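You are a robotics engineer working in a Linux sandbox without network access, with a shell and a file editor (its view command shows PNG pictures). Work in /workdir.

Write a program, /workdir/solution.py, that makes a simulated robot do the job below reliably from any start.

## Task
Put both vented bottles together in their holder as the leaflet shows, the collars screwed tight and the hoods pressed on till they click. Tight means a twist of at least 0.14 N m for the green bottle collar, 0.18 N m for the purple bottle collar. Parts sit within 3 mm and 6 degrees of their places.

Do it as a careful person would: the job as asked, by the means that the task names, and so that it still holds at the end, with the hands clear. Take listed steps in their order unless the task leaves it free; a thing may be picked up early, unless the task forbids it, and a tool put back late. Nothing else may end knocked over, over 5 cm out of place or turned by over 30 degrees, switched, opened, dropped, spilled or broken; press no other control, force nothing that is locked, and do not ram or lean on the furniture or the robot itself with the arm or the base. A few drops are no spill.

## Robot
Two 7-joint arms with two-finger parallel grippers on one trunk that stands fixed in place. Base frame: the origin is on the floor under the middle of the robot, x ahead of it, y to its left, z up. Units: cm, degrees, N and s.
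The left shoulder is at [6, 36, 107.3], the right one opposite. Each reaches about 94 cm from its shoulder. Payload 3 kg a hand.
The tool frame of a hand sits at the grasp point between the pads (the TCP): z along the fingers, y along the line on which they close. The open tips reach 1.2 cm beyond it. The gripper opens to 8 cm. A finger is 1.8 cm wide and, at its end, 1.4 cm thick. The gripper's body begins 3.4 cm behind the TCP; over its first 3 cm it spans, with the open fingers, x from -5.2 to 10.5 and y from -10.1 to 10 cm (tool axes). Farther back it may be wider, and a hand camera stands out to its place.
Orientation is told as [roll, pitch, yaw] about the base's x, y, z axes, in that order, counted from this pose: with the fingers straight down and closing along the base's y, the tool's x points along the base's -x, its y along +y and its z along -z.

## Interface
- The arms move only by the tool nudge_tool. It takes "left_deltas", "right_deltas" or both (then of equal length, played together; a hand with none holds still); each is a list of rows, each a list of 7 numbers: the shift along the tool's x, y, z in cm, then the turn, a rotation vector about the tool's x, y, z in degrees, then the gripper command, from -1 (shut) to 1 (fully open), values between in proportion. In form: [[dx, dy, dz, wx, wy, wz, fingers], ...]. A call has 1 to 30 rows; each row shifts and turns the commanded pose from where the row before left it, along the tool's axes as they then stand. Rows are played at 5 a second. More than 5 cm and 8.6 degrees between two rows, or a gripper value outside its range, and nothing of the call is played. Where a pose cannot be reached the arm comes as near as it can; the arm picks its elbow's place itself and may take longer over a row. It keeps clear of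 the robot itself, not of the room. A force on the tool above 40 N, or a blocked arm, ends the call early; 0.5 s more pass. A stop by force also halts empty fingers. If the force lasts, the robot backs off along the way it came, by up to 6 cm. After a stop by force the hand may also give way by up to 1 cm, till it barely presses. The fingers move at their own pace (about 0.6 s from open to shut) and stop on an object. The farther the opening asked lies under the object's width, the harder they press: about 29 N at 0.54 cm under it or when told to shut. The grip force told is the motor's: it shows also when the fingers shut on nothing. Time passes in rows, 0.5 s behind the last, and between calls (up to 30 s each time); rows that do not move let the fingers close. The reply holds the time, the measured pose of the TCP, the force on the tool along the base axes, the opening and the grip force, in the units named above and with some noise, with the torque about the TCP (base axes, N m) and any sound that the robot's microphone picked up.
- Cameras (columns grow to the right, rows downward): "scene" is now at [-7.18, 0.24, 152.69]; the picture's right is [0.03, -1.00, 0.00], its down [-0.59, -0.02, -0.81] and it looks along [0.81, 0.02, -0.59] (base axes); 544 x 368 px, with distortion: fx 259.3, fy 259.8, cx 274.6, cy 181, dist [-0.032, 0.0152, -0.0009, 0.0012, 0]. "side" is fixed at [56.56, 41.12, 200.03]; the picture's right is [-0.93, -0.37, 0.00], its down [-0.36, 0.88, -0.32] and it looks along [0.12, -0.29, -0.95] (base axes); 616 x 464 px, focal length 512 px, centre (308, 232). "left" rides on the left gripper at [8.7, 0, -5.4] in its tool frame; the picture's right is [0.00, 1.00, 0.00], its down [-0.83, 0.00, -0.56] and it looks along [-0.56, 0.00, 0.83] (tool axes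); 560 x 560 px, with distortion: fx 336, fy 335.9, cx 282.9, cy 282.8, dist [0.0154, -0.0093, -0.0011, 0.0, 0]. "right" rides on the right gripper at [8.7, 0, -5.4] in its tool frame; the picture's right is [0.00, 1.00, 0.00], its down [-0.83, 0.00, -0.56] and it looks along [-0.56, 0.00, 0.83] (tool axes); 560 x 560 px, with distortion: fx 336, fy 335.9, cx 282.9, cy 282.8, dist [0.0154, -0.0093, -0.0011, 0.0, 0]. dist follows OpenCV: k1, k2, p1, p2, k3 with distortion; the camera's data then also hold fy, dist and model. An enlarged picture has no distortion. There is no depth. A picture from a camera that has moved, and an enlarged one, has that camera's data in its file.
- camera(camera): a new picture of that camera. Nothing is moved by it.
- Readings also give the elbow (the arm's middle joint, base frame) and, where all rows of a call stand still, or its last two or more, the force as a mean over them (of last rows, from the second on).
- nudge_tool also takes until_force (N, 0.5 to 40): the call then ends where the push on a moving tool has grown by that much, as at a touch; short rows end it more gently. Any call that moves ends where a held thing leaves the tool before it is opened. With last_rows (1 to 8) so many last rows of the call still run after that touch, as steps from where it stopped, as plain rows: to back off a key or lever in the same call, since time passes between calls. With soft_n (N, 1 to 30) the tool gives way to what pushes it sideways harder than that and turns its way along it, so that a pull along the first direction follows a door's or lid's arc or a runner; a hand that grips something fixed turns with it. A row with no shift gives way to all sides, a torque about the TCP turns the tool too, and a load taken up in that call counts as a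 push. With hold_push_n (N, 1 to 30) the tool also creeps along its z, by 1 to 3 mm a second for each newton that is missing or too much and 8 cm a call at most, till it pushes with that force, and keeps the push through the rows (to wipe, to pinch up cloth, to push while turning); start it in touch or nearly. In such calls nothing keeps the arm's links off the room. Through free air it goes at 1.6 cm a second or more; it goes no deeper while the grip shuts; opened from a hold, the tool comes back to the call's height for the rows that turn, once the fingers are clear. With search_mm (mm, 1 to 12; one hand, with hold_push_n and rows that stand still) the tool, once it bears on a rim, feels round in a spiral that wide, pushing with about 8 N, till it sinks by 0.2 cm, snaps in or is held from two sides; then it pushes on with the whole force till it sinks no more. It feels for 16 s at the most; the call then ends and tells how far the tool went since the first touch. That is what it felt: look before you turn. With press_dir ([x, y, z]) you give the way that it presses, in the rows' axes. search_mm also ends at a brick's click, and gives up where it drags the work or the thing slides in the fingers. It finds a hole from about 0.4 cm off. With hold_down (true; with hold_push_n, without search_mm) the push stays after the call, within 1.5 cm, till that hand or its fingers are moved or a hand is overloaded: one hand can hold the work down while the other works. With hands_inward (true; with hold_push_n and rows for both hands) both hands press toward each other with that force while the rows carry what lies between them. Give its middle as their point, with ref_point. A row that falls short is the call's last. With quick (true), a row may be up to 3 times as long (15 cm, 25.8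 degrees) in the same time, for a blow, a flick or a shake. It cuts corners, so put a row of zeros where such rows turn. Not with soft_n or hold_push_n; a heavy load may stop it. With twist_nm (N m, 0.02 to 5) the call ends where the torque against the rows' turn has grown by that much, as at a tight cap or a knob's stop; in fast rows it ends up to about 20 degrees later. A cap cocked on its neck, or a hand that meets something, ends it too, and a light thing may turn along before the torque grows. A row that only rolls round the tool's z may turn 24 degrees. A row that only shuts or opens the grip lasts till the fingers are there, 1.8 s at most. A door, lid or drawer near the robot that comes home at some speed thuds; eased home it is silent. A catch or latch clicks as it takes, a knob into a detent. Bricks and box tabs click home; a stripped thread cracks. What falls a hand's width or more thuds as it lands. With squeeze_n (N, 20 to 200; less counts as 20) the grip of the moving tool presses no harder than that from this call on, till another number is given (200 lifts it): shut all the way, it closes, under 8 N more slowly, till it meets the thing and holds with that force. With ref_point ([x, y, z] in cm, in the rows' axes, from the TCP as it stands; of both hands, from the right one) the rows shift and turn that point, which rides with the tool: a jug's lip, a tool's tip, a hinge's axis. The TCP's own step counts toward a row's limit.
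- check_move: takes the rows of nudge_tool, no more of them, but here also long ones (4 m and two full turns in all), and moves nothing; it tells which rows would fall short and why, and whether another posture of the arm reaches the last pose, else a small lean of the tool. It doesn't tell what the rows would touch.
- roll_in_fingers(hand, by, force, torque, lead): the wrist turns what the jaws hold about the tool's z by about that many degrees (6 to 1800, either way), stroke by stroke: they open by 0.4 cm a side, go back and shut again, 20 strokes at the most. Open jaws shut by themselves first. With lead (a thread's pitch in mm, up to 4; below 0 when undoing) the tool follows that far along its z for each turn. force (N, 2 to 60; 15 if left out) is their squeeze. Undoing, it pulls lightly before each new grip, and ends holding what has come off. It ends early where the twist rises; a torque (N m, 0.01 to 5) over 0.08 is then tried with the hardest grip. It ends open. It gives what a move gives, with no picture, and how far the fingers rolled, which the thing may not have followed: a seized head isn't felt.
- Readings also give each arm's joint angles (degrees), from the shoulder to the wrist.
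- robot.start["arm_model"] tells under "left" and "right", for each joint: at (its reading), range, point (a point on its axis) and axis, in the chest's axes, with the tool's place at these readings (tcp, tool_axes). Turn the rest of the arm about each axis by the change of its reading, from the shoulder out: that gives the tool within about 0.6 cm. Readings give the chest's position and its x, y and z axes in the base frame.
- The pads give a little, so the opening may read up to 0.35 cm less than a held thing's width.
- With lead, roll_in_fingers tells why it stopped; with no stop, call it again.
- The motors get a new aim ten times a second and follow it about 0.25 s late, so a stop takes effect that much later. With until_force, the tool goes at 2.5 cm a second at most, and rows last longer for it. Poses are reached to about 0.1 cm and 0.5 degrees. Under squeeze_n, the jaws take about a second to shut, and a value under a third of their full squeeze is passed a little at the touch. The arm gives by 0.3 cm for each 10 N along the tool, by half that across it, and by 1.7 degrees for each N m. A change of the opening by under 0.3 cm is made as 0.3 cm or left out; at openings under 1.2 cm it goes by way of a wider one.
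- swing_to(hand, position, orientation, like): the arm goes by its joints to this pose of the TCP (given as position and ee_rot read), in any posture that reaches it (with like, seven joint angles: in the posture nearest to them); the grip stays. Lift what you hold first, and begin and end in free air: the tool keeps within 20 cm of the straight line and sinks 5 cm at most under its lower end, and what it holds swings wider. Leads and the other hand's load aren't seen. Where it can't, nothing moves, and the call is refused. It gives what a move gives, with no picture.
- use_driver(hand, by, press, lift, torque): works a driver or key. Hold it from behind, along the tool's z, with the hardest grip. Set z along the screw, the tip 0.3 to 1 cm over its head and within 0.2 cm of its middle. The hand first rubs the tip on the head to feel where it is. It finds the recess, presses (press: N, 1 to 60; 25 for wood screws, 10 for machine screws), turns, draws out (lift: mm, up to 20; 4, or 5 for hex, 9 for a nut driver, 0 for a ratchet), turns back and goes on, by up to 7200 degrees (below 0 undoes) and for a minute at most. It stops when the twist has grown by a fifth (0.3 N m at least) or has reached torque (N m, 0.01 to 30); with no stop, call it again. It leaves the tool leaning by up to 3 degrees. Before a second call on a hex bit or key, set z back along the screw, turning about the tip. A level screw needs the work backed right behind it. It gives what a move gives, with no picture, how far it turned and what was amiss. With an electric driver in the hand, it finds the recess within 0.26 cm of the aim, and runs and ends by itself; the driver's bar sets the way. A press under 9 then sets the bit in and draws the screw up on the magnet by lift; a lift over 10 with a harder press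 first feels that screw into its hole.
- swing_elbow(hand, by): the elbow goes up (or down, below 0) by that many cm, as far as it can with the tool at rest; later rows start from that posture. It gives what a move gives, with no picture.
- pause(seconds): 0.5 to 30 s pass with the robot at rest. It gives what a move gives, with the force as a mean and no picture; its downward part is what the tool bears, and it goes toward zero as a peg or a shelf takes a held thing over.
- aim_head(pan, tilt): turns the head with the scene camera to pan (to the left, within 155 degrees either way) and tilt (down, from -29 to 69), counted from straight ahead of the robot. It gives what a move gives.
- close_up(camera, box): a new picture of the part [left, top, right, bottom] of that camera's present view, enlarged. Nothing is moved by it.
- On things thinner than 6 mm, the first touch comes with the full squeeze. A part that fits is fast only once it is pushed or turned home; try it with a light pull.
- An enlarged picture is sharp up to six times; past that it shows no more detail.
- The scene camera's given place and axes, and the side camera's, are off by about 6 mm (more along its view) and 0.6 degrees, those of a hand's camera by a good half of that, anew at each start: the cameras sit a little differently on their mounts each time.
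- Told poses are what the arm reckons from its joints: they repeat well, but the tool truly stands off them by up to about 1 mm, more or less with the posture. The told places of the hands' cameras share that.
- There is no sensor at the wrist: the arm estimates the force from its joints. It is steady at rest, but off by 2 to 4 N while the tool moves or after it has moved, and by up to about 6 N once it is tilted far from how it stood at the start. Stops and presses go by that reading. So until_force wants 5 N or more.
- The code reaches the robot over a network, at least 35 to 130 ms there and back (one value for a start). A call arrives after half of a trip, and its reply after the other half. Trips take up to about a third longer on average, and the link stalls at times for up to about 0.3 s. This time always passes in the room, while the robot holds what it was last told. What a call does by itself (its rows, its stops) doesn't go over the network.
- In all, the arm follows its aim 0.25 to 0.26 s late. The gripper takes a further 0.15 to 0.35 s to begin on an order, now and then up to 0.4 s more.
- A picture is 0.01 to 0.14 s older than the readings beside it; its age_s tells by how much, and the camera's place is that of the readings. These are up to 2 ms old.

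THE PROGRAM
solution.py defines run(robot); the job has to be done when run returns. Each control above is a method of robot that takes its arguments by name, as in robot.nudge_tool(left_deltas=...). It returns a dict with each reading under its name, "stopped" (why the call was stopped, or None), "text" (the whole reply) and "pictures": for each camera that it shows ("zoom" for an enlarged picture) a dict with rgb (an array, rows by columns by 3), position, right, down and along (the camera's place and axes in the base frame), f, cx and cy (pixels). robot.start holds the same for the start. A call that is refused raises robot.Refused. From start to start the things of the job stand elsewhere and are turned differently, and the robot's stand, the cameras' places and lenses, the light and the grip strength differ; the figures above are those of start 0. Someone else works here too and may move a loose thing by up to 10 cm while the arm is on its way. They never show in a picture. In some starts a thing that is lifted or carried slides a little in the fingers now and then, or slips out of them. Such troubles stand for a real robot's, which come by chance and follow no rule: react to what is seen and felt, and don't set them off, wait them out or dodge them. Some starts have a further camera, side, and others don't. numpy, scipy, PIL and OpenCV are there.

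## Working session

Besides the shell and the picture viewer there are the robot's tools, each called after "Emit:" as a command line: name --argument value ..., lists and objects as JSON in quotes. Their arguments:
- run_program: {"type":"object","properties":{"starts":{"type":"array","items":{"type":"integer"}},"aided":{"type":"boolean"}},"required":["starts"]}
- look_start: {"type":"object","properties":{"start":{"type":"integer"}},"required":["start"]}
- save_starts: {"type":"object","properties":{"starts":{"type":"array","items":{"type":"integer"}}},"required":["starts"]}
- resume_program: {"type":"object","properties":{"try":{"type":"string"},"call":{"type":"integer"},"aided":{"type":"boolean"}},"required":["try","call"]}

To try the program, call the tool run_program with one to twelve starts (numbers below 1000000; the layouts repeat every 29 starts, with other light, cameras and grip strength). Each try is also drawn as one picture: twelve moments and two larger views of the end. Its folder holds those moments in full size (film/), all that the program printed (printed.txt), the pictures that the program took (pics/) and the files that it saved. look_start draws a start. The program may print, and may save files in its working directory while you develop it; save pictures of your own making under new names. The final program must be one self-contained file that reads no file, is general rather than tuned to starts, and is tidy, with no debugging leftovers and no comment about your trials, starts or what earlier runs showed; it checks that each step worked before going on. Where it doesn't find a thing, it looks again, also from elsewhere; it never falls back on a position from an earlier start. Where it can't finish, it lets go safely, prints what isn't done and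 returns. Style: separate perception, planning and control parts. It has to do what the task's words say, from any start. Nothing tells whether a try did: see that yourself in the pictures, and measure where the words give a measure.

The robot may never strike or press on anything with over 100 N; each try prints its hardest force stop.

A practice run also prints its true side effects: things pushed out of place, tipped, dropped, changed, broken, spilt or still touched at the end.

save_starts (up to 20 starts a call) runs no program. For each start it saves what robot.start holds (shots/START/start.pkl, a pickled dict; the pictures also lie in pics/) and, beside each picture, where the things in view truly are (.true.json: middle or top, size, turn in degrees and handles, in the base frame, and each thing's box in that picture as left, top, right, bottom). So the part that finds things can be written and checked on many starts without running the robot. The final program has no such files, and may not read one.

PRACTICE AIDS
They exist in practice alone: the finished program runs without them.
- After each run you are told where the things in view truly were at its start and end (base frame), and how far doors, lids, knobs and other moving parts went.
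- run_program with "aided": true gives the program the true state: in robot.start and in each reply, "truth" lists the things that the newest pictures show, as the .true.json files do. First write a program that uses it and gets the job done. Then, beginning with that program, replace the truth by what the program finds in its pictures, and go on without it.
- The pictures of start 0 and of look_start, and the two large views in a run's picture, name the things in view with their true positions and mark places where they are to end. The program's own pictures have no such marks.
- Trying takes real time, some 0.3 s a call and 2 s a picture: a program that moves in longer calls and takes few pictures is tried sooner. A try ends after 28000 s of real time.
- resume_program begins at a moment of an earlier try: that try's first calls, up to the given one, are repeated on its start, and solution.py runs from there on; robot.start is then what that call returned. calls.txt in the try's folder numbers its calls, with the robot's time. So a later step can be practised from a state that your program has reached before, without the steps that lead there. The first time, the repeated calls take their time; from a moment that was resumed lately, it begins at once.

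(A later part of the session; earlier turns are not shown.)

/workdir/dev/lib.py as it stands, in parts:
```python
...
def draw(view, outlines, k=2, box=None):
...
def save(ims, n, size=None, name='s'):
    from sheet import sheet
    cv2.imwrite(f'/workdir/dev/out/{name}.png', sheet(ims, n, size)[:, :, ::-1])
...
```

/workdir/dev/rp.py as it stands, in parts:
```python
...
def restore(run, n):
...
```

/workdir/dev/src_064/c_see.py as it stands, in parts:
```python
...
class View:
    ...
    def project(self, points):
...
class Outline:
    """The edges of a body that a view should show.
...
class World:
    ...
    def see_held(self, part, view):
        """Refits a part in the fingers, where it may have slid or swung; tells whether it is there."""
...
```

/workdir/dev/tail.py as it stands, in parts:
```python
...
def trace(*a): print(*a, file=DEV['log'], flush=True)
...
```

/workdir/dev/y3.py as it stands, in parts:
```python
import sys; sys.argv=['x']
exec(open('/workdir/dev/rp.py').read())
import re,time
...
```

Emit:
run_program --starts '[138,141,167,170,131,132,133,134,136,137,140,142]' --aided false

```text
start 138: the program ran to its end; ended at 838 s after 542 calls; force stops 0; side effects: none; picture: runs/067_start138/film.png
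truly, at the start (base frame, cm): twin bottle holder middle [74.7, 5.8, 92.8], turned -92.0 degrees; tall vented bottle middle [75.8, 30.4, 98.1], turned -91.0 degrees; wide vent tube middle [76.5, 38.4, 98.1], turned 179.0 degrees; wide latex teat middle [68.2, 22.5, 93.4], turned 179.0 degrees; short vented bottle middle [76.4, -21.5, 96.6], turned -87.0 degrees; narrow vent tube middle [77.3, -29.4, 96.6], turned -177.0 degrees; narrow latex teat middle [68.4, -13.9, 93.4], turned -177.0 degrees; green bottle collar middle [75.7, 21.9, 92.5], turned 179.0 degrees; green teat hood middle [67.8, 30.5, 93.6], turned 179.0 degrees; purple bottle collar middle [75.9, -13.0, 92.5], turned -177.0 degrees; purple teat hood middle [68.4, -21.9, 93.6], turned -177.0 degrees; short bottle rack middle [72.3, -21.2, 94.7], turned -87.0 degrees; tall bottle rack middle [71.8, 30.0, 96.2], turned -91.0 degrees
truly, at the end (base frame, cm): twin bottle holder middle [74.6, 6.0, 92.8], turned -103.0 degrees; tall vented bottle middle [75.7, 11.1, 98.5], turned -107.0 degrees; wide vent tube middle [75.8, 11.1, 101.0], turned 158.0 degrees; wide latex teat middle [75.8, 11.1, 107.5], turned 144.0 degrees; short vented bottle middle [73.4, 0.9, 97.0], turned -76.0 degrees; narrow vent tube middle [73.5, 0.8, 99.5], turned -165.0 degrees; narrow latex teat middle [73.5, 0.8, 104.5], turned 157.0 degrees; green bottle collar middle [75.7, 11.1, 105.2], turned -138.0 degrees; green teat hood middle [75.7, 11.1, 108.0], turned 165.0 degrees; purple bottle collar middle [73.4, 0.9, 102.2], turned 36.0 degrees; purple teat hood middle [73.4, 0.9, 105.0], turned -161.0 degrees; tall bottle rack middle [71.8, 30.0, 96.2], turned -91.0 degrees; short bottle rack middle [72.3, -21.2, 94.7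], turned -87.0 degrees
plan left 25 turn 50 lean 0 30 0.0
Trouble: the green collar has been moved
plan right -15 turn 20 lean 3 70 0.0
Both bottles are together.
calls 542 pics 93 real 1758 cpu 59

start 141: the program ran to its end; ended at 831 s after 553 calls; force stops 0; side effects: none; picture: runs/067_start141/film.png
truly, at the start (base frame, cm): twin bottle holder middle [76.6, -0.8, 92.8], turned -111.0 degrees; tall vented bottle middle [74.9, 28.6, 98.1], turned -90.0 degrees; wide vent tube middle [75.4, 36.6, 98.1], turned 180.0 degrees; wide latex teat middle [67.4, 20.6, 93.4], turned 180.0 degrees; short vented bottle middle [78.8, -27.5, 96.6], turned -86.0 degrees; narrow vent tube middle [79.8, -35.5, 96.6], turned -176.0 degrees; narrow latex teat middle [70.7, -20.1, 93.4], turned -176.0 degrees; green bottle collar middle [74.9, 20.1, 92.5], turned 180.0 degrees; green teat hood middle [66.9, 28.6, 93.6], turned 180.0 degrees; purple bottle collar middle [78.1, -19.1, 92.5], turned -176.0 degrees; purple teat hood middle [70.8, -28.1, 93.6], turned -176.0 degrees; tall bottle rack middle [70.9, 28.1, 96.2], turned -90.0 degrees; short bottle rack middle [74.7, -27.3, 94.7], turned -86.0 degrees; bottle leaflet middle [91.5, 38.5, 104.3], turned -90.0 degrees
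truly, at the end (base frame, cm): twin bottle holder middle [76.6, -0.8, 92.8], turned -112.0 degrees; tall vented bottle middle [78.5, 3.9, 98.5], turned -122.0 degrees; wide vent tube middle [78.5, 3.9, 101.0], turned 154.0 degrees; wide latex teat middle [78.5, 3.9, 107.5], turned -162.0 degrees; short vented bottle middle [74.7, -5.6, 97.0], turned -70.0 degrees; narrow vent tube middle [74.7, -5.6, 99.5], turned -157.0 degrees; narrow latex teat middle [74.7, -5.6, 104.5], turned -159.0 degrees; green bottle collar middle [78.5, 3.9, 105.3], turned -100.0 degrees; green teat hood middle [78.5, 3.9, 108.0], turned 160.0 degrees; purple bottle collar middle [74.7, -5.6, 102.2], turned 46.0 degrees; purple teat hood middle [74.7, -5.6, 105.0], turned -156.0 degrees; tall bottle rack middle [70.9, 28.1, 96.2], turned -90.0 degrees; short bottle rack middle [74.7, -27.3, 94.7], turned -86.0 degrees
Trouble: the green teat does not go in
plan left 25 turn 50 lean 0 35 0.0
plan right -20 turn 10 lean 12 60 0.0
Both bottles are together.
calls 553 pics 102 real 1629 cpu 54

start 167: the program ran to its end; ended at 915 s after 587 calls; force stops 0; side effects: none; picture: runs/067_start167/film.png
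truly, at the start (base frame, cm): twin bottle holder middle [74.7, 5.8, 92.8], turned -92.0 degrees; tall vented bottle middle [75.8, 30.4, 98.1], turned -91.0 degrees; wide vent tube middle [76.5, 38.4, 98.1], turned 179.0 degrees; wide latex teat middle [68.2, 22.5, 93.4], turned 179.0 degrees; short vented bottle middle [76.4, -21.5, 96.6], turned -87.0 degrees; narrow vent tube middle [77.3, -29.4, 96.6], turned -177.0 degrees; narrow latex teat middle [68.4, -13.9, 93.4], turned -177.0 degrees; green bottle collar middle [75.7, 21.9, 92.5], turned 179.0 degrees; green teat hood middle [67.8, 30.5, 93.6], turned 179.0 degrees; purple bottle collar middle [75.9, -13.0, 92.5], turned -177.0 degrees; purple teat hood middle [68.4, -21.9, 93.6], turned -177.0 degrees; tall bottle rack middle [71.8, 30.0, 96.2], turned -91.0 degrees; short bottle rack middle [72.3, -21.2, 94.7], turned -87.0 degrees; bottle leaflet middle [91.5, 38.5, 104.3], turned -90.0 degrees
truly, at the end (base frame, cm): twin bottle holder middle [74.8, 5.8, 92.8], turned -101.0 degrees; tall vented bottle middle [75.7, 11.0, 98.5], turned -121.0 degrees; wide vent tube middle [75.7, 11.0, 101.0], turned 158.0 degrees; wide latex teat middle [75.7, 11.0, 107.5], turned 149.0 degrees; short vented bottle middle [73.9, 0.8, 97.0], turned -76.0 degrees; narrow vent tube middle [73.8, 0.8, 99.5], turned -164.0 degrees; narrow latex teat middle [73.8, 0.8, 104.5], turned 155.0 degrees; green bottle collar middle [75.7, 11.0, 105.2], turned -71.0 degrees; green teat hood middle [75.7, 11.0, 108.0], turned 149.0 degrees; purple bottle collar middle [73.9, 0.8, 102.2], turned 12.0 degrees; purple teat hood middle [73.9, 0.8, 105.0], turned -161.0 degrees; tall bottle rack middle [71.8, 29.9, 96.2],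 turned -91.0 degrees; short bottle rack middle [72.4, -21.4, 94.7], turned -87.0 degrees
plan left 25 turn 50 lean 0 25 0.0
plan right -10 turn 25 lean 3 70 0.0
Trouble: the green hood has shifted
Both bottles are together.
calls 587 pics 90 real 1988 cpu 60

start 170: the program ran to its end; ended at 779 s after 522 calls; force stops 0; side effects: none; picture: runs/067_start170/film.png
truly, at the start (base frame, cm): twin bottle holder middle [76.6, -0.8, 92.8], turned -111.0 degrees; tall vented bottle middle [74.9, 28.6, 98.1], turned -90.0 degrees; wide vent tube middle [75.4, 36.6, 98.1], turned 180.0 degrees; wide latex teat middle [67.4, 20.6, 93.4], turned 180.0 degrees; short vented bottle middle [78.8, -27.5, 96.6], turned -86.0 degrees; narrow vent tube middle [79.8, -35.5, 96.6], turned -176.0 degrees; narrow latex teat middle [70.7, -20.1, 93.4], turned -176.0 degrees; green bottle collar middle [74.9, 20.1, 92.5], turned 180.0 degrees; green teat hood middle [66.9, 28.6, 93.6], turned 180.0 degrees; purple bottle collar middle [78.1, -19.1, 92.5], turned -176.0 degrees; purple teat hood middle [70.8, -28.1, 93.6], turned -176.0 degrees; short bottle rack middle [74.7, -27.3, 94.7], turned -86.0 degrees; tall bottle rack middle [70.9, 28.1, 96.2], turned -90.0 degrees
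truly, at the end (base frame, cm): twin bottle holder middle [76.6, -0.7, 92.8], turned -111.0 degrees; tall vented bottle middle [78.4, 4.1, 98.5], turned -125.0 degrees; wide vent tube middle [78.4, 4.1, 101.0], turned 148.0 degrees; wide latex teat middle [78.3, 4.1, 107.5], turned 131.0 degrees; short vented bottle middle [74.8, -5.7, 97.0], turned -77.0 degrees; narrow vent tube middle [74.8, -5.6, 99.5], turned -167.0 degrees; narrow latex teat middle [74.7, -5.6, 104.5], turned -171.0 degrees; green bottle collar middle [78.4, 4.1, 105.2], turned -158.0 degrees; green teat hood middle [78.4, 4.1, 108.0], turned 160.0 degrees; purple bottle collar middle [74.8, -5.7, 102.2], turned -76.0 degrees; purple teat hood middle [74.8, -5.7, 105.0], turned -156.0 degrees; tall bottle rack middle [70.9, 28.1, 96.2], turned -90.0 degrees; short bottle rack middle [74.7, -27.3, 94.7], turned -86.0 degrees
plan left 25 turn 50 lean 0 35 0.0
plan right -20 turn 10 lean 12 60 0.0
Both bottles are together.
calls 522 pics 82 real 1657 cpu 41

start 131: the program ran to its end; ended at 766 s after 476 calls; force stops 0; side effects: none; picture: runs/067_start131/film.png
truly, at the start (base frame, cm): twin bottle holder middle [70.3, 3.4, 92.8], turned -85.0 degrees; tall vented bottle middle [75.0, 28.9, 98.1], turned -89.0 degrees; wide vent tube middle [75.4, 36.9, 98.1], turned -179.0 degrees; wide latex teat middle [67.6, 20.8, 93.4], turned -179.0 degrees; short vented bottle middle [75.0, -26.9, 96.6], turned -89.0 degrees; narrow vent tube middle [75.7, -34.8, 96.6], turned -179.0 degrees; narrow latex teat middle [67.4, -19.0, 93.4], turned -179.0 degrees; green bottle collar middle [75.1, 20.4, 92.5], turned -179.0 degrees; green teat hood middle [67.0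, 28.8, 93.6], turned -179.0 degrees; purple bottle collar middle [74.9, -18.4, 92.5], turned -179.0 degrees; purple teat hood middle [67.0, -27.0, 93.6], turned -179.0 degrees; tall bottle rack middle [71.0, 28.4, 96.2], turned -89.0 degrees; short bottle rack middle [71.0, -26.4, 94.7], turned -89.0 degrees
truly, at the end (base frame, cm): twin bottle holder middle [70.3, 3.4, 92.8], turned -85.0 degrees; tall vented bottle middle [70.0, 8.5, 98.5], turned -109.0 degrees; wide vent tube middle [70.0, 8.5, 101.0], turned 154.0 degrees; wide latex teat middle [70.0, 8.5, 107.5], turned -164.0 degrees; short vented bottle middle [70.7, -1.9, 97.0], turned -74.0 degrees; narrow vent tube middle [70.6, -1.9, 99.5], turned -154.0 degrees; narrow latex teat middle [70.6, -2.0, 104.5], turned -153.0 degrees; green bottle collar middle [70.0, 8.5, 105.3], turned -49.0 degrees; green teat hood middle [70.0, 8.5, 108.0], turned 165.0 degrees; purple bottle collar middle [70.7, -1.9, 102.2], turned -55.0 degrees; purple teat hood middle [70.7, -1.9, 105.0], turned -159.0 degrees; tall bottle rack middle [71.0, 28.4, 96.2], turned -89.0 degrees; short bottle rack middle [71.0, -26.4, 94.7], turned -89.0 degrees
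plan right 50 turn 75 lean 0 35 0.0
plan right 5 turn 40 lean 0 75 0.0
Both bottles are together.
calls 476 pics 82 real 1560 cpu 43

start 132: the program ran to its end; ended at 849 s after 536 calls; force stops 0; side effects: none; picture: runs/067_start132/film.png
truly, at the start (base frame, cm): twin bottle holder middle [75.4, 3.8, 92.8], turned -81.0 degrees; tall vented bottle middle [76.5, 29.0, 98.1], turned -90.0 degrees; wide vent tube middle [77.0, 37.0, 98.1], turned 180.0 degrees; wide latex teat middle [69.0, 21.0, 93.4], turned 180.0 degrees; short vented bottle middle [79.6, -23.5, 96.6], turned -100.0 degrees; narrow vent tube middle [78.7, -31.4, 96.6], turned 170.0 degrees; narrow latex teat middle [73.6, -14.3, 93.4], turned 170.0 degrees; green bottle collar middle [76.5, 20.5, 92.5], turned 180.0 degrees; green teat hood middle [68.5, 29.0, 93.6], turned 180.0 degrees; purple bottle collar middle [81.1, -15.1, 92.5], turned 170.0 degrees; purple teat hood middle [71.8, -22.1, 93.6], turned 170.0 degrees; tall bottle rack middle [72.5, 28.5, 96.2], turned -90.0 degrees
truly, at the end (base frame, cm): twin bottle holder middle [75.3, 3.8, 92.8], turned -103.0 degrees; tall vented bottle middle [76.5, 8.9, 98.5], turned -118.0 degrees; wide vent tube middle [76.4, 8.9, 101.0], turned 152.0 degrees; wide latex teat middle [76.4, 8.8, 107.5], turned 139.0 degrees; short vented bottle middle [74.2, -1.3, 97.0], turned -86.0 degrees; narrow vent tube middle [74.2, -1.2, 99.5], turned -170.0 degrees; narrow latex teat middle [74.3, -1.2, 104.5], turned 158.0 degrees; green bottle collar middle [76.5, 8.9, 105.2], turned -60.0 degrees; green teat hood middle [76.5, 8.9, 108.0], turned 164.0 degrees; purple bottle collar middle [74.2, -1.3,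 102.2], turned -78.0 degrees; purple teat hood middle [74.2, -1.3, 105.0], turned 178.0 degrees; tall bottle rack middle [72.5, 28.5, 96.2], turned -90.0 degrees; short bottle rack middle [75.8, -22.3, 94.7], turned -100.0 degrees
plan left 25 turn 50 lean 0 30 0.0
plan right -15 turn 20 lean 5 70 0.0
Both bottles are together.
calls 536 pics 85 real 1780 cpu 47

start 133: the program ran to its end; ended at 827 s after 569 calls; force stops 0; side effects: none; picture: runs/067_start133/film.png
truly, at the start (base frame, cm): twin bottle holder middle [71.8, 2.2, 92.8], turned -92.0 degrees; tall vented bottle middle [75.8, 28.7, 98.1], turned -91.0 degrees; wide vent tube middle [76.4, 36.7, 98.1], turned 179.0 degrees; wide latex teat middle [68.2, 20.8, 93.4], turned 179.0 degrees; short vented bottle middle [76.1, -23.7, 96.6], turned -91.0 degrees; narrow vent tube middle [76.5, -31.7, 96.6], turned 179.0 degrees; narrow latex teat middle [68.7, -15.6, 93.4], turned 179.0 degrees; green bottle collar middle [75.7, 20.2, 92.5], turned 179.0 degrees; green teat hood middle [67.8, 28.8, 93.6], turned 179.0 degrees; purple bottle collar middle [76.2, -15.2, 92.5], turned 179.0 degrees; purple teat hood middle [68.1, -23.6, 93.6], turned 179.0 degrees; tall bottle rack middle [71.8, 28.3, 96.2], turned -91.0 degrees; short bottle rack middle [72.1, -23.1, 94.7], turned -91.0 degrees; bottle leaflet middle [91.5, 38.5, 104.3], turned -90.0 degrees
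truly, at the end (base frame, cm): twin bottle holder middle [71.8, 2.2, 92.8], turned -92.0 degrees; tall vented bottle middle [72.0, 7.3, 98.5], turned -113.0 degrees; wide vent tube middle [72.1, 7.3, 101.0], turned 138.0 degrees; wide latex teat middle [72.0, 7.3, 107.5], turned 141.0 degrees; short vented bottle middle [71.8, -2.9, 97.0], turned -77.0 degrees; narrow vent tube middle [71.8, -2.9, 99.5], turned -171.0 degrees; narrow latex teat middle [71.7, -2.9, 104.5], turned 151.0 degrees; green bottle collar middle [72.0, 7.3, 105.3], turned -12.0 degrees; green teat hood middle [72.0, 7.3, 108.0], turned 159.0 degrees; purple bottle collar middle [71.8, -2.9, 102.2], turned 12.0 degrees; purple teat hood middle [71.8, -2.9, 105.0], turned -165.0 degrees; tall bottle rack middle [71.8, 28.3, 96.2], turned -91.0 degrees; short bottle rack middle [72.1, -23.1, 94.7], turned -91.0 degrees
plan left 25 turn 50 lean 0 15 0.0
plan right 0 turn 35 lean 0 75 0.0
Both bottles are together.
calls 569 pics 82 real 1745 cpu 43

start 134: the program ran to its end; ended at 683 s after 418 calls; force stops 0; side effects: none; picture: runs/067_start134/film.png
truly, at the start (base frame, cm): twin bottle holder middle [69.8, 4.5, 92.8], turned -99.0 degrees; tall vented bottle middle [75.7, 29.2, 98.1], turned -91.0 degrees; wide vent tube middle [76.3, 37.2, 98.1], turned 179.0 degrees; wide latex teat middle [68.1, 21.3, 93.4], turned 179.0 degrees; short vented bottle middle [75.4, -23.1, 96.6], turned -96.0 degrees; narrow vent tube middle [75.1, -31.1, 96.6], turned 174.0 degrees; narrow latex teat middle [68.7, -14.4, 93.4], turned 174.0 degrees; green bottle collar middle [75.6, 20.7, 92.5], turned 179.0 degrees; green teat hood middle [67.7, 29.3, 93.6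], turned 179.0 degrees; purple bottle collar middle [76.2, -14.7, 92.5], turned 174.0 degrees; purple teat hood middle [67.4, -22.3, 93.6], turned 174.0 degrees; short bottle rack middle [71.5, -22.2, 94.7], turned -96.0 degrees; tall bottle rack middle [71.7, 28.8, 96.2], turned -91.0 degrees
truly, at the end (base frame, cm): twin bottle holder middle [69.8, 4.6, 92.8], turned -99.0 degrees; tall vented bottle middle [70.7, 9.7, 98.5], turned -112.0 degrees; wide vent tube middle [70.8, 9.6, 101.0], turned 158.0 degrees; wide latex teat middle [70.8, 9.7, 107.5], turned -159.0 degrees; short vented bottle middle [69.0, -0.5, 97.0], turned -78.0 degrees; narrow vent tube middle [69.0, -0.6, 99.5], turned -166.0 degrees; narrow latex teat middle [69.0, -0.5, 104.5], turned 163.0 degrees; green bottle collar middle [70.7, 9.7, 105.3], turned -38.0 degrees; green teat hood middle [70.7, 9.7, 108.0], turned 165.0 degrees; purple bottle collar middle [69.0, -0.5, 102.2], turned -28.0 degrees; purple teat hood middle [69.0, -0.5, 105.0], turned -165.0 degrees; tall bottle rack middle [71.7, 28.8, 96.2], turned -91.0 degrees; short bottle rack middle [71.5, -22.2, 94.7], turned -96.0 degrees
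plan right 50 turn 75 lean 0 50 0.0
plan right -10 turn 25 lean 0 75 0.0
Both bottles are together.
calls 418 pics 82 real 1403 cpu 42

start 136: the program ran to its end; ended at 993 s after 648 calls; force stops 0; side effects: none; picture: runs/067_start136/film.png
truly, at the start (base frame, cm): twin bottle holder middle [72.0, 1.0, 92.8], turned -58.0 degrees; tall vented bottle middle [74.4, 30.4, 98.1], turned -89.0 degrees; wide vent tube middle [74.7, 38.4, 98.1], turned -179.0 degrees; wide latex teat middle [67.1, 22.2, 93.4], turned -179.0 degrees; short vented bottle middle [82.2, -27.2, 96.6], turned -85.0 degrees; narrow vent tube middle [83.4, -35.1, 96.6], turned -175.0 degrees; narrow latex teat middle [74.1, -19.8, 93.4], turned -175.0 degrees; green bottle collar middle [74.6, 21.9, 92.5], turned -179.0 degrees; green teat hood middle [66.4, 30.2, 93.6], turned -179.0 degrees; purple bottle collar middle [81.5, -18.7, 92.5], turned -175.0 degrees; purple teat hood middle [74.3, -27.8, 93.6], turned -175.0 degrees; tall bottle rack middle [70.4, 29.8, 96.2], turned -89.0 degrees; short bottle rack middle [78.2, -27.0, 94.7], turned -85.0 degrees; bottle leaflet middle [91.1, 37.7, 104.3], turned -91.0 degrees
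truly, at the end (base frame, cm): twin bottle holder middle [71.9, 1.4, 92.8], turned -79.0 degrees; tall vented bottle middle [70.9, 6.4, 98.5], turned -129.0 degrees; wide vent tube middle [70.9, 6.4, 101.0], turned 161.0 degrees; wide latex teat middle [70.9, 6.4, 107.5], turned 133.0 degrees; short vented bottle middle [72.9, -3.7, 97.0], turned -75.0 degrees; narrow vent tube middle [73.0, -3.7, 99.5], turned -160.0 degrees; narrow latex teat middle [72.9, -3.6, 104.5], turned -156.0 degrees; green bottle collar middle [70.9, 6.4, 105.3], turned -13.0 degrees; green teat hood middle [70.9, 6.4, 108.0], turned 162.0 degrees; purple bottle collar middle [72.9, -3.7, 102.2], turned -71.0 degrees; purple teat hood middle [72.9, -3.7, 105.0], turned -150.0 degrees; tall bottle rack middle [70.4, 29.8, 96.2], turned -89.0 degrees; short bottle rack middle [78.2, -27.0, 94.7], turned -85.0 degrees
Trouble: the purple teat does not show in the hand
Trouble: the purple teat does not show in the hand
plan left 25 turn 50 lean 0 15 0.0
plan right 10 turn 45 lean 0 75 0.0
Both bottles are together.
calls 648 pics 101 real 1975 cpu 64

start 137: the program ran to its end; ended at 795 s after 545 calls; force stops 0; side effects: none; picture: runs/067_start137/film.png
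truly, at the start (base frame, cm): twin bottle holder middle [72.0, 1.1, 92.8], turned -81.0 degrees; tall vented bottle middle [75.3, 27.9, 98.1], turned -89.0 degrees; wide vent tube middle [75.6, 35.9, 98.1], turned -179.0 degrees; wide latex teat middle [67.9, 19.8, 93.4], turned -179.0 degrees; short vented bottle middle [77.6, -24.5, 96.6], turned -81.0 degrees; narrow vent tube middle [79.4, -32.3, 96.6], turned -171.0 degrees; narrow latex teat middle [69.0, -17.8, 93.4], turned -171.0 degrees; green bottle collar middle [75.4, 19.4, 92.5], turned -179.0 degrees; green teat hood middle [67.3, 27.8, 93.6], turned -179.0 degrees; purple bottle collar middle [76.3, -16.1, 92.5], turned -171.0 degrees; purple teat hood middle [69.7, -25.7, 93.6], turned -171.0 degrees; short bottle rack middle [73.6, -24.6, 94.7], turned -81.0 degrees; tall bottle rack middle [71.3, 27.4, 96.2], turned -89.0 degrees; dark coffee pod middle [91.0, -34.0, 92.3], turned -90.0 degrees; coffee bean dish middle [94.0, -18.0, 93.3], turned -90.0 degrees; mild coffee pod middle [91.0, -39.5, 92.3], turned -90.0 degrees
truly, at the end (base frame, cm): twin bottle holder middle [72.1, 1.0, 92.8], turned -80.0 degrees; tall vented bottle middle [71.2, 6.1, 98.5], turned -98.0 degrees; wide vent tube middle [71.2, 6.1, 101.0], turned 165.0 degrees; wide latex teat middle [71.2, 6.1, 107.5], turned 144.0 degrees; short vented bottle middle [73.0, -4.3, 97.0], turned -68.0 degrees; narrow vent tube middle [73.0, -4.3, 99.5], turned -153.0 degrees; narrow latex teat middle [73.0, -4.3, 104.5], turned -153.0 degrees; green bottle collar middle [71.2, 6.1, 105.3], turned -3.0 degrees; green teat hood middle [71.2, 6.1, 108.0], turned 166.0 degrees; purple bottle collar middle [73.0, -4.3, 102.2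], turned 48.0 degrees; purple teat hood middle [73.0, -4.3, 105.0], turned -151.0 degrees; tall bottle rack middle [71.3, 27.4, 96.2], turned -89.0 degrees; short bottle rack middle [73.6, -24.6, 94.7], turned -81.0 degrees
plan left 25 turn 50 lean 0 15 0.0
plan right 10 turn 45 lean 0 75 0.0
Both bottles are together.
calls 545 pics 82 real 1661 cpu 43

start 140: the program ran to its end; ended at 823 s after 552 calls; force stops 0; side effects: none; picture: runs/067_start140/film.png
truly, at the start (base frame, cm): twin bottle holder middle [71.8, 4.6, 92.8], turned -57.0 degrees; tall vented bottle middle [75.2, 31.7, 98.1], turned -93.0 degrees; wide vent tube middle [76.1, 39.7, 98.1], turned 177.0 degrees; wide latex teat middle [67.3, 24.1, 93.4], turned 177.0 degrees; short vented bottle middle [74.8, -27.0, 96.6], turned -91.0 degrees; narrow vent tube middle [75.1, -35.0, 96.6], turned 179.0 degrees; narrow latex teat middle [67.5, -18.8, 93.4], turned 179.0 degrees; green bottle collar middle [74.7, 23.2, 92.5], turned 177.0 degrees; green teat hood middle [67.2, 32.1, 93.6], turned 177.0 degrees; purple bottle collar middle [75.0, -18.5, 92.5], turned 179.0 degrees; purple teat hood middle [66.8, -26.8, 93.6], turned 179.0 degrees; tall bottle rack middle [71.2, 31.4, 96.2], turned -93.0 degrees; short bottle rack middle [70.9, -26.4, 94.7], turned -91.0 degrees
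truly, at the end (base frame, cm): twin bottle holder middle [71.7, 4.6, 92.8], turned -77.0 degrees; tall vented bottle middle [70.5, 9.6, 98.5], turned -110.0 degrees; wide vent tube middle [70.4, 9.7, 101.0], turned 149.0 degrees; wide latex teat middle [70.5, 9.7, 107.5], turned 143.0 degrees; short vented bottle middle [72.9, -0.4, 97.0], turned -70.0 degrees; narrow vent tube middle [72.9, -0.5, 99.5], turned -155.0 degrees; narrow latex teat middle [72.9, -0.4, 104.5], turned 168.0 degrees; green bottle collar middle [70.5, 9.6, 105.2], turned -42.0 degrees; green teat hood middle [70.5, 9.6, 108.0], turned 161.0 degrees; purple bottle collar middle [72.9, -0.5, 102.2], turned 56.0 degrees; purple teat hood middle [72.9, -0.5, 105.0], turned -156.0 degrees; tall bottle rack middle [71.2, 31.4, 96.2], turned -93.0 degrees; short bottle rack middle [70.9, -26.4, 94.7], turned -91.0 degrees
plan left 25 turn 55 lean 3 20 2.2
plan right 15 turn 50 lean 0 75 0.0
Both bottles are together.
calls 552 pics 85 real 1575 cpu 49

start 142: the program ran to its end; ended at 817 s after 581 calls; force stops 1, the hardest at 40 N; side effects: none; picture: runs/067_start142/film.png
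truly, at the start (base frame, cm): twin bottle holder middle [71.1, 0.2, 92.8], turned -76.0 degrees; tall vented bottle middle [74.9, 28.1, 98.1], turned -89.0 degrees; wide vent tube middle [75.3, 36.1, 98.1], turned -179.0 degrees; wide latex teat middle [67.4, 20.0, 93.4], turned -179.0 degrees; short vented bottle middle [81.6, -27.5, 96.6], turned -97.0 degrees; narrow vent tube middle [81.1, -35.5, 96.6], turned 173.0 degrees; narrow latex teat middle [75.1, -18.7, 93.4], turned 173.0 degrees; green bottle collar middle [74.9, 19.6, 92.5], turned -179.0 degrees; green teat hood middle [66.9, 28.0, 93.6], turned -179.0 degrees; purple bottle collar middle [82.6, -19.1, 92.5], turned 173.0 degrees; purple teat hood middle [73.6, -26.5, 93.6], turned 173.0 degrees; tall bottle rack middle [70.9, 27.6, 96.2], turned -89.0 degrees; short bottle rack middle [77.7, -26.5, 94.7], turned -97.0 degrees; bottle leaflet middle [91.2, 36.8, 104.3], turned -89.0 degrees
truly, at the end (base frame, cm): twin bottle holder middle [71.1, 0.3, 92.8], turned -76.0 degrees; tall vented bottle middle [69.8, 5.4, 98.5], turned -129.0 degrees; wide vent tube middle [69.8, 5.4, 101.0], turned 161.0 degrees; wide latex teat middle [69.8, 5.5, 107.5], turned 140.0 degrees; short vented bottle middle [72.4, -4.8, 97.0], turned -79.0 degrees; narrow vent tube middle [72.3, -4.9, 99.5], turned -167.0 degrees; narrow latex teat middle [72.3, -4.8, 104.5], turned 176.0 degrees; green bottle collar middle [69.8, 5.4, 105.2], turned -50.0 degrees; green teat hood middle [69.8, 5.4, 108.0], turned 167.0 degrees; purple bottle collar middle [72.4, -4.8, 102.2], turned -37.0 degrees; purple teat hood middle [72.4, -4.8, 105.0], turned -162.0 degrees; tall bottle rack middle [70.9, 27.5, 96.2],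 turned -90.0 degrees; short bottle rack middle [77.7, -26.5, 94.7], turned -97.0 degrees
plan left 25 turn 50 lean 0 15 0.0
plan right 10 turn 45 lean 0 75 0.0
Both bottles are together.
calls 581 pics 82 real 1773 cpu 43
```

```bash
cd /workdir; f=runs/067_start142/trace.txt; grep -n STOP $f | cut -c1-260; n=$(grep -n -E "STOP.*(40|force)" $f | tail -1 | cut -d: -f1); echo; n=$(grep -n snap $f | tail -1 | cut -d: -f1); sed -n "$((n-8)),$((n+4))p" $f | cut -c1-200
```

```text
109:53 l 1 {'squeeze_n': 25} [74.91, 28.01, 104.53] [ -0. -20.  10.] F [-1.9, 0.3, -0.1] Tz 0.06 w 4.1 24.1 j -26 21 37 103 -28 41 36 STOP stopped in row 1 (left hand): the force on the tool passed its limit at 40 N (the readings
152:81 r 7 {'until_force': 6} [72.32, -4.8, 104.26] [ -0. -21.  25.] F [1.4, -1.8, 2.1] Tz 0.1 w 1.15 26.9 j 0 27 29 96 -20 39 12 STOP stopped in row 7 (right hand): the force on the tool changed by as much as was asked; the 
184:102 l 7 {'until_force': 6} [69.77, 5.36, 107.21] [ -0. -20. -25.] F [0.1, -0.3, -0.1] Tz 0.08 w 2.02 26.9 j -14 24 45 99 -25 44 15 STOP stopped in row 7 (left hand): the force on the tool changed by as much as was asked; the c
215:122 r 7 {'until_force': 6} [72.47, -4.63, 105.22] [ -0. -21.  35.] F [1.0, -0.8, -0.2] Tz -0.06 w 2.16 19.5 j 3 26 24 94 -10 40 -4 STOP stopped in row 4 (right hand): the force on the tool changed by as much as was asked; the 
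249:145 l 7 {'until_force': 6} [69.92, 5.41, 108.26] [ -0. -22. -25.] F [-1.3, -0.5, 0.1] Tz -0.06 w 3.1 17.4 j -25 30 60 98 -37 47 22 STOP stopped in row 5 (left hand): the force on the tool changed by as much as was asked; the c
754:522 r 7 {'until_force': 6} [72.3, -4.8, 105.12] [  0. -19.  35.] F [1.1, -1.1, 0.4] Tz 0.05 w 4.28 27.0 j -21 38 58 92 -38 49 10 STOP stopped in row 7 (right hand): the force on the tool changed by as much as was asked; the 

564 l 1 {'until_force': 10} [70.36, 5.24, 112.2] [ -0.  -5. -25.] F [-1.1, -0.1, 0.7] Tz 0.0 w 0.0 21.3 j 21 26 5 75 -2 72 2 
565 l 1  [70.35, 5.22, 112.02] [ -0.  -5. -25.] F [-1.1, -0.2, 0.9] Tz -0.05 w 0.0 21.1 j 21 26 5 75 -2 72 2 
566 l 1  [70.36, 5.19, 111.75] [ -0.  -5. -25.] F [-1.0, -0.3, 0.7] Tz 0.03 w 0.0 21.1 j 21 26 5 76 -2 72 2 
567 l 1  [70.36, 5.2, 111.68] [ -0.  -5. -25.] F [-1.0, -0.1, 3.5] Tz -0.01 w 0.0 22.2 j 21 26 5 76 -2 72 2 
568 l 1  [70.35, 5.19, 111.66] [ -0.  -5. -25.] F [-1.0, -0.1, 6.7] Tz -0.02 w 0.0 21.2 j 21 26 5 76 -2 71 2 
569 l 1  [70.35, 5.18, 111.64] [ -0.  -5. -25.] F [-1.0, 0.0, 11.1] Tz -0.01 w 0.0 21.2 j 21 26 5 76 -2 71 2 
570 l 1  [70.35, 5.17, 111.63] [ -0.  -6. -25.] F [-1.1, 0.2, 14.0] Tz -0.03 w 0.0 21.1 j 21 26 5 76 -2 71 2 
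571 l 1  [70.32, 5.18, 111.63] [ -0.  -6. -25.] F [-1.1, 0.4, 17.1] Tz -0.06 w 0.0 21.1 j 21 26 5 77 -2 71 2 
572 l 1  [70.3, 5.21, 111.53] [ -0.  -6. -25.] F [-1.1, 0.6, 20.5] Tz -0.03 w 0.0 21.0 j 21 26 5 77 -2 71 2  heard: snap
573 l 2  [70.42, 5.18, 111.55] [ -0.  -4. -25.] F [-1.1, -0.3, 4.9] Tz -0.02 w 0.0 20.8 j 21 27 5 75 -2 73 1 
574 l 2  [70.27, 5.18, 112.46] [  0.  -5. -25.] F [-0.5, -1.2, 0.6] Tz -0.02 w 0.0 20.4 j 21 26 5 75 -2 73 1 
575 l 1  [70.29, 5.19, 112.52] [  0.  -5. -25.] F [-0.3, -0.7, 0.2] Tz 0.02 w 6.48 0.0 j 21 26 5 74 -2 73 1 
576 l 2  [70.24, 5.18, 115.49] [  0.  -5. -25.] F [-0.3, 0.1, -0.1] Tz -0.06 w 6.48 0.2 j 21 26 5 70 -2 78 1 
```

```bash
cd /workdir; f=runs/067_start141/trace.txt; n=$(grep -n "Trouble" $f | head -1 | cut -d: -f1); sed -n "$((n-52)),$((n+8))p" $f | cut -c1-175 | sed 's/ j .*STOP/ STOP/; s/ j [-0-9 ]*$//'; echo; f=runs/067_start136/trace.txt; grep -n -E "purple teat|Trouble" $f | cut -c1-110 | head -40
```

```text
148 camera {'camera': 'left'}
     see_held green teat True  q 0.73 0.0s
     see_stack True  q 0.80 0.0s
149 l 1  [78.5, 4.02, 109.72] [ -1. -26. -24.] F [-2.4, 0.6, -0.8] Tz -0.06 w 2.28 16.6
150 l 1 {'until_force': 8} [78.44, 4.0, 109.16] [ -1. -26. -24.] F [-1.7, 1.0, -0.9] Tz -0.1 w 2.28 16.5
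151 l 7 {'until_force': 6} [78.49, 3.96, 108.77] [ -1. -26. -24.] F [-2.0, -0.8, 2.0] Tz -0.04 w 2.28 15.3 STOP stopped in row 4 (left hand): the forc
152 l 6 {'until_force': 9} [78.46, 3.95, 108.73] [ -1. -26. -24.] F [-1.4, -0.4, 0.4] Tz -0.05 w 2.28 15.5 STOP stopped in row 3 (left hand): the forc
     lower short 1.28 q 0.80 0.0s
153 camera {'camera': 'left'}
     see_held green teat True  q 0.73 0.0s
     sits green teat False [-0.06 -0.01  1.26] tilt 1.3 q 0.73 0.0s
154 l 1  [78.53, 4.01, 109.71] [ -1. -26. -24.] F [-1.6, 0.1, -0.3] Tz -0.13 w 2.28 15.7
155 camera {'camera': 'left'}
     see_held green teat True  q 0.75 0.0s
     see_stack True  q 0.81 0.1s
156 l 1  [78.5, 3.99, 109.69] [ -2. -27. -24.] F [-1.6, 0.4, -0.2] Tz -0.14 w 2.28 16.3
157 l 1 {'until_force': 8} [78.51, 4.01, 109.15] [ -2. -27. -24.] F [-1.8, -0.2, 0.8] Tz -0.11 w 2.28 16.6
158 l 7 {'until_force': 6} [78.49, 3.99, 108.71] [ -2. -27. -24.] F [-1.4, -0.4, 2.6] Tz -0.19 w 2.28 16.2 STOP stopped in row 5 (left hand): the forc
159 l 6 {'until_force': 9} [78.46, 4.04, 108.68] [ -2. -27. -24.] F [-1.5, 0.8, 3.1] Tz -0.06 w 2.28 15.3 STOP stopped in row 4 (left hand): the force
     lower short 1.24 q 0.81 0.0s
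160 camera {'camera': 'left'}
     see_held green teat True  q 0.74 0.0s
     sits green teat False [-0.05  0.06  1.21] tilt 1.3 q 0.74 0.0s
161 l 1  [78.51, 3.93, 109.57] [ -2. -26. -24.] F [-1.9, 0.6, -0.9] Tz -0.07 w 2.28 15.9
162 l 1  [78.55, 3.93, 109.76] [ -1. -27. -24.] F [-1.7, 1.0, 0.0] Tz 0.03 w 2.28 15.9
163 camera {'camera': 'left'}
     see_held green teat True  q 0.79 0.0s
     see_stack True  q 0.82 0.0s
164 l 1  [78.45, 3.99, 109.73] [ -2. -29. -24.] F [-1.2, 1.1, -0.5] Tz -0.13 w 2.28 15.7
165 l 1 {'until_force': 8} [78.5, 4.01, 109.16] [ -2. -29. -24.] F [-2.1, -0.6, 0.0] Tz -0.04 w 2.28 15.5
166 l 7 {'until_force': 6} [78.5, 4.0, 108.7] [ -2. -29. -24.] F [-1.9, -0.8, 1.1] Tz -0.09 w 2.28 16.1 STOP stopped in row 5 (left hand): the force o
167 l 6 {'until_force': 9} [78.43, 4.0, 108.63] [ -2. -29. -24.] F [-2.7, 1.0, 2.5] Tz -0.15 w 2.28 15.9 STOP stopped in row 5 (left hand): the force 
     lower short 1.19 q 0.82 0.0s
168 camera {'camera': 'left'}
     see_held green teat True  q 0.75 0.0s
     sits green teat False [-0.05 -0.02  1.22] tilt 1.2 q 0.75 0.0s
169 l 1  [78.49, 3.97, 109.57] [ -2. -29. -24.] F [-1.8, -0.9, -1.5] Tz -0.08 w 2.28 15.9
170 l 1  [78.52, 3.96, 109.78] [ -2. -29. -24.] F [-2.1, -1.1, -0.9] Tz -0.11 w 2.28 16.4
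171 camera {'camera': 'left'}
     see_held green teat True  q 0.79 0.0s
     see_stack True  q 0.83 0.1s
172 l 1  [78.39, 4.07, 109.76] [ -2. -30. -24.] F [-1.7, -1.2, -1.4] Tz -0.05 w 2.28 15.6
173 l 1 {'until_force': 8} [78.5, 3.96, 109.13] [ -2. -30. -24.] F [-1.8, -0.8, 0.3] Tz -0.02 w 2.28 15.8
174 l 7 {'until_force': 6} [78.43, 4.05, 108.72] [ -2. -30. -24.] F [-1.2, 0.2, 1.2] Tz -0.07 w 2.28 15.8 STOP stopped in row 4 (left hand): the force
175 l 6 {'until_force': 9} [78.4, 4.03, 108.65] [ -2. -31. -24.] F [-2.4, -0.3, 2.5] Tz -0.01 w 2.28 16.2 STOP stopped in row 5 (left hand): the force
     lower short 1.20 q 0.83 0.0s
176 camera {'camera': 'left'}
     see_held green teat True  q 0.79 0.0s
     sits green teat False [-0.01 -0.02  1.21] tilt 1.0 q 0.79 0.0s
177 l 1  [78.42, 4.03, 109.6] [ -2. -30. -24.] F [-1.8, -1.0, -0.6] Tz -0.19 w 2.28 15.6
178 l 1  [78.43, 3.93, 109.8] [ -2. -30. -24.] F [-1.7, 0.6, 0.5] Tz -0.1 w 2.28 16.2
179 l 1  [78.38, 4.05, 109.77] [ -2. -31. -24.] F [-1.3, 0.2, -0.2] Tz -0.19 w 2.28 15.7
# Trouble: the green teat does not go in
180 l 6  [67.46, 20.72, 110.78] [ -2. -31.  11.] F [-1.7, -0.2, -0.2] Tz -0.13 w 2.28 15.5
181 l 1  [67.39, 20.7, 110.67] [ -2. -31.  10.] F [-1.6, 0.2, -0.4] Tz -0.02 w 2.28 15.6
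182 l 17 {'until_force': 8} [67.38, 20.62, 94.3] [ -2. -31.  10.] F [-1.9, -0.1, 1.0] Tz -0.18 w 2.28 15.7
183 l 6 {'until_force': 6} [67.39, 20.66, 93.38] [ -2. -32.  11.] F [-1.6, -0.8, 0.9] Tz -0.23 w 2.28 15.6 STOP stopped in row 6 (left hand): the for
184 l 3 {'until_force': 9} [67.4, 20.66, 93.33] [ -2. -32.  11.] F [-2.6, -0.6, 0.6] Tz -0.22 w 2.28 15.8 STOP stopped in row 3 (left hand): the forc
     lower short 0.51 q 0.79 0.0s
185 l 1  [67.4, 20.66, 93.33] [ -2. -32.  11.] F [-2.1, -0.4, 0.0] Tz -0.23 w 4.39 0.0
186 l 6  [67.4, 20.61, 109.61] [ -2. -32.  11.] F [-1.1, 0.2, 0.1] Tz -0.33 w 4.39 0.1

3:     find_standing purple teat 0.26  q 0.17 0.1s
21:     find_standing purple teat 0.85  q 0.14 0.5s
35:     find_standing purple teat 0.79  q 0.19 0.1s
54:     find_standing purple teat 0.85  q 0.34 0.5s
209:     see_again purple teat True  q 0.84 0.0s
212:     see_again purple teat True  q 0.89 0.0s
215:     see_again purple teat True  q 0.84 0.0s
220:     see_held purple teat False  q 0.30 0.2s
221:# Trouble: the purple teat does not show in the hand
235:     see_seated purple teat False   q 0.03 0.1s
237:     see_seated purple teat False   q 0.00 0.1s
248:     find_standing purple teat 0.83  q 0.29 0.2s
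256:     see_again purple teat True  q 0.86 0.0s
259:     see_again purple teat True  q 0.89 0.0s
262:     see_again purple teat True  q 0.80 0.1s
267:     see_held purple teat False  q 0.35 0.2s
268:# Trouble: the purple teat does not show in the hand
282:     see_seated purple teat False   q 0.01 0.1s
284:     see_seated purple teat False   q 0.00 0.1s
295:     find_standing purple teat 0.86  q 0.24 0.2s
303:     see_again purple teat True  q 0.83 0.0s
306:     see_again purple teat True  q 0.89 0.0s
309:     see_again purple teat True  q 0.89 0.0s
314:     see_held purple teat True  q 0.66 0.0s
318:     see_held purple teat True  q 0.79 0.0s
329:     sits purple teat True [ 0.16  0.12 -0.08] tilt 0.2 q 0.87 0.0s
330:     see_seated purple teat True   q 0.87 0.1s
```

```bash
cd /workdir; sed -n 100,116p runs/067_start142/trace.txt | cut -c1-330; grep -n -E "^(1[34][0-9]) |green teat" runs/067_start141/trace.txt | sed -n 1,26p | cut -c1-150 | sed 's/ j [-0-9 ]*$//'; cat > dev/y4.py <<'E'
import sys; sys.argv=['x']
exec(open('/workdir/dev/rp.py').read())
import re
ims=[]
def crop(v,b,r=130):
    c=v.project(b.middle); x,y=int(c[0]),int(c[1]); x=min(max(x,r),560-r); y=min(max(y-40,r),560-r); return (x-r,y-r,x+r,y+r)
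L=open('runs/067_start136/trace.txt').read().split('\n')
ns=[int(L[i-1].split()[0]) for i,l in enumerate(L) if 'see_held purple teat' in l][:3]
for run,n,name in [('067_start136',k,'purple teat') for k in ns]+[('067_start141',k,'green teat') for k in (148,153,176)]:
    w,v,P=restore(run,n); p=P[name]; ok=w.see_held(p,v)
    im=draw(v,[Outline(p.body,v)],2,crop(v,p.body)); cv2.putText(im,'%s %d %s w%.2f'%(run[-3:],n,ok,v.hand[1]),(5,25),0,0.8,(255,0,0),2); ims.append(im)
save(ims,3,480)
E
python dev/y4.py
```

```text
47 camera {'camera': 'left'}
     see_again green bottle True  q 0.76 0.1s
48 l 2 {'until_force': 10} [74.88, 28.06, 107.63] [ -0. -20.  10.] F [-1.8, -0.7, 0.3] Tz 0.04 w 5.51 0.0 j -27 20 39 102 -26 45 33 
49 l 1 {'until_force': 10} [74.9, 28.07, 107.82] [  0. -20.  10.] F [-1.6, -0.3, 0.8] Tz -0.05 w 5.51 0.1 j -27 20 39 101 -26 46 33 
50 camera {'camera': 'left'}
     see_again green bottle True  q 0.76 0.1s
51 l 3 {'until_force': 10} [74.9, 28.02, 104.57] [  0. -20.  10.] F [-1.8, -0.2, 0.6] Tz 0.15 w 5.51 0.0 j -26 22 37 103 -28 42 35 
52 camera {'camera': 'left'}
     see_again green bottle True  q 0.81 0.1s
53 l 1 {'squeeze_n': 25} [74.91, 28.01, 104.53] [ -0. -20.  10.] F [-1.9, 0.3, -0.1] Tz 0.06 w 4.1 24.1 j -26 21 37 103 -28 41 36 STOP stopped in row 1 (left hand): the force on the tool passed its limit at 40 N (the readings
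54 l 2  [74.91, 27.98, 106.61] [ -0. -20.  10.] F [-1.3, 0.2, -1.0] Tz -0.15 w 4.1 26.9 j -26 20 38 102 -27 44 34 
55 l 10  [69.75, 5.22, 119.91] [ -0. -20. -25.] F [0.8, -0.3, 0.8] Tz 0.16 w 4.1 26.6 j -15 21 50 86 -20 60 11 
56 camera {'camera': 'left'}
     see_held green bottle True  q 0.79 0.1s
     see_holder True  q 0.48 0.4s
57 l 7  [69.71, 5.36, 108.77] [ -0. -20. -25.] F [-1.0, 0.0, 0.0] Tz 0.11 w 4.1 26.7 j -16 24 48 98 -25 46 15 
58 camera {'camera': 'left'}
6:     find_standing green teat 0.86  q 0.11 0.1s
24:     find_standing green teat 0.87  q 0.16 0.5s
38:     find_standing green teat 0.35  q 0.35 0.1s
56:     find_standing green teat 0.22  q 0.11 0.7s
221:     see_again green teat True  q 0.82 0.0s
224:     see_again green teat True  q 0.87 0.0s
227:     see_again green teat True  q 0.83 0.1s
230:130 l 9  [78.37, 4.11, 110.92] [  0. -20. -25.] F [-2.4, 0.1, -1.2] Tz -0.02 w 2.28 16.1
231:131 camera {'camera': 'left'}
232:     see_held green teat True  q 0.75 0.0s
234:132 l 2  [78.46, 4.01, 109.79] [  0. -21. -25.] F [-1.4, 0.0, -1.3] Tz -0.06 w 2.28 16.2
235:133 camera {'camera': 'left'}
236:     see_held green teat True  q 0.74 0.0s
238:134 l 1  [78.58, 3.96, 109.77] [ -0. -22. -25.] F [-2.5, 0.1, -0.7] Tz -0.14 w 2.28 16.8
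239:135 l 1 {'until_force': 8} [78.46, 4.02, 109.26] [  0. -21. -25.] F [-1.2, -0.1, 0.3] Tz -0.05 w 2.28 15.9
240:136 l 7 {'until_force': 6} [78.46, 3.97, 108.78] [  0. -21. -25.] F [-0.8, 1.6, 1.9] Tz -0.18 w 2.28 16.4 j -11 46 54 72 -43 58 18 STOP stopped in
241:137 l 6 {'until_force': 9} [78.49, 3.9, 108.67] [  0. -22. -25.] F [-2.5, 1.2, 2.9] Tz -0.12 w 2.28 15.7 j -11 46 54 72 -43 58 18 STOP stopped in 
243:138 camera {'camera': 'left'}
244:     see_held green teat True  q 0.73 0.3s
245:     sits green teat False [-0.09 -0.08  1.26] tilt 2.5 q 0.73 0.0s
246:139 l 1  [78.54, 3.98, 109.63] [ -0. -21. -25.] F [-2.7, -0.2, -0.9] Tz -0.01 w 2.28 16.2
247:140 l 1  [78.53, 3.96, 109.85] [  0. -21. -25.] F [-2.5, -0.6, -1.8] Tz 0.0 w 2.28 15.6
248:141 camera {'camera': 'left'}
249:     see_held green teat True  q 0.75 0.0s
251:142 l 1  [78.58, 4.0, 109.84] [ -1. -24. -24.] F [-1.3, 0.7, 0.1] Tz -0.01 w 2.28 16.4
252:143 l 1 {'until_force': 8} [78.54, 3.9, 109.15] [ -1. -24. -24.] F [-0.9, -0.3, 1.3] Tz -0.09 w 2.28 15.3
```

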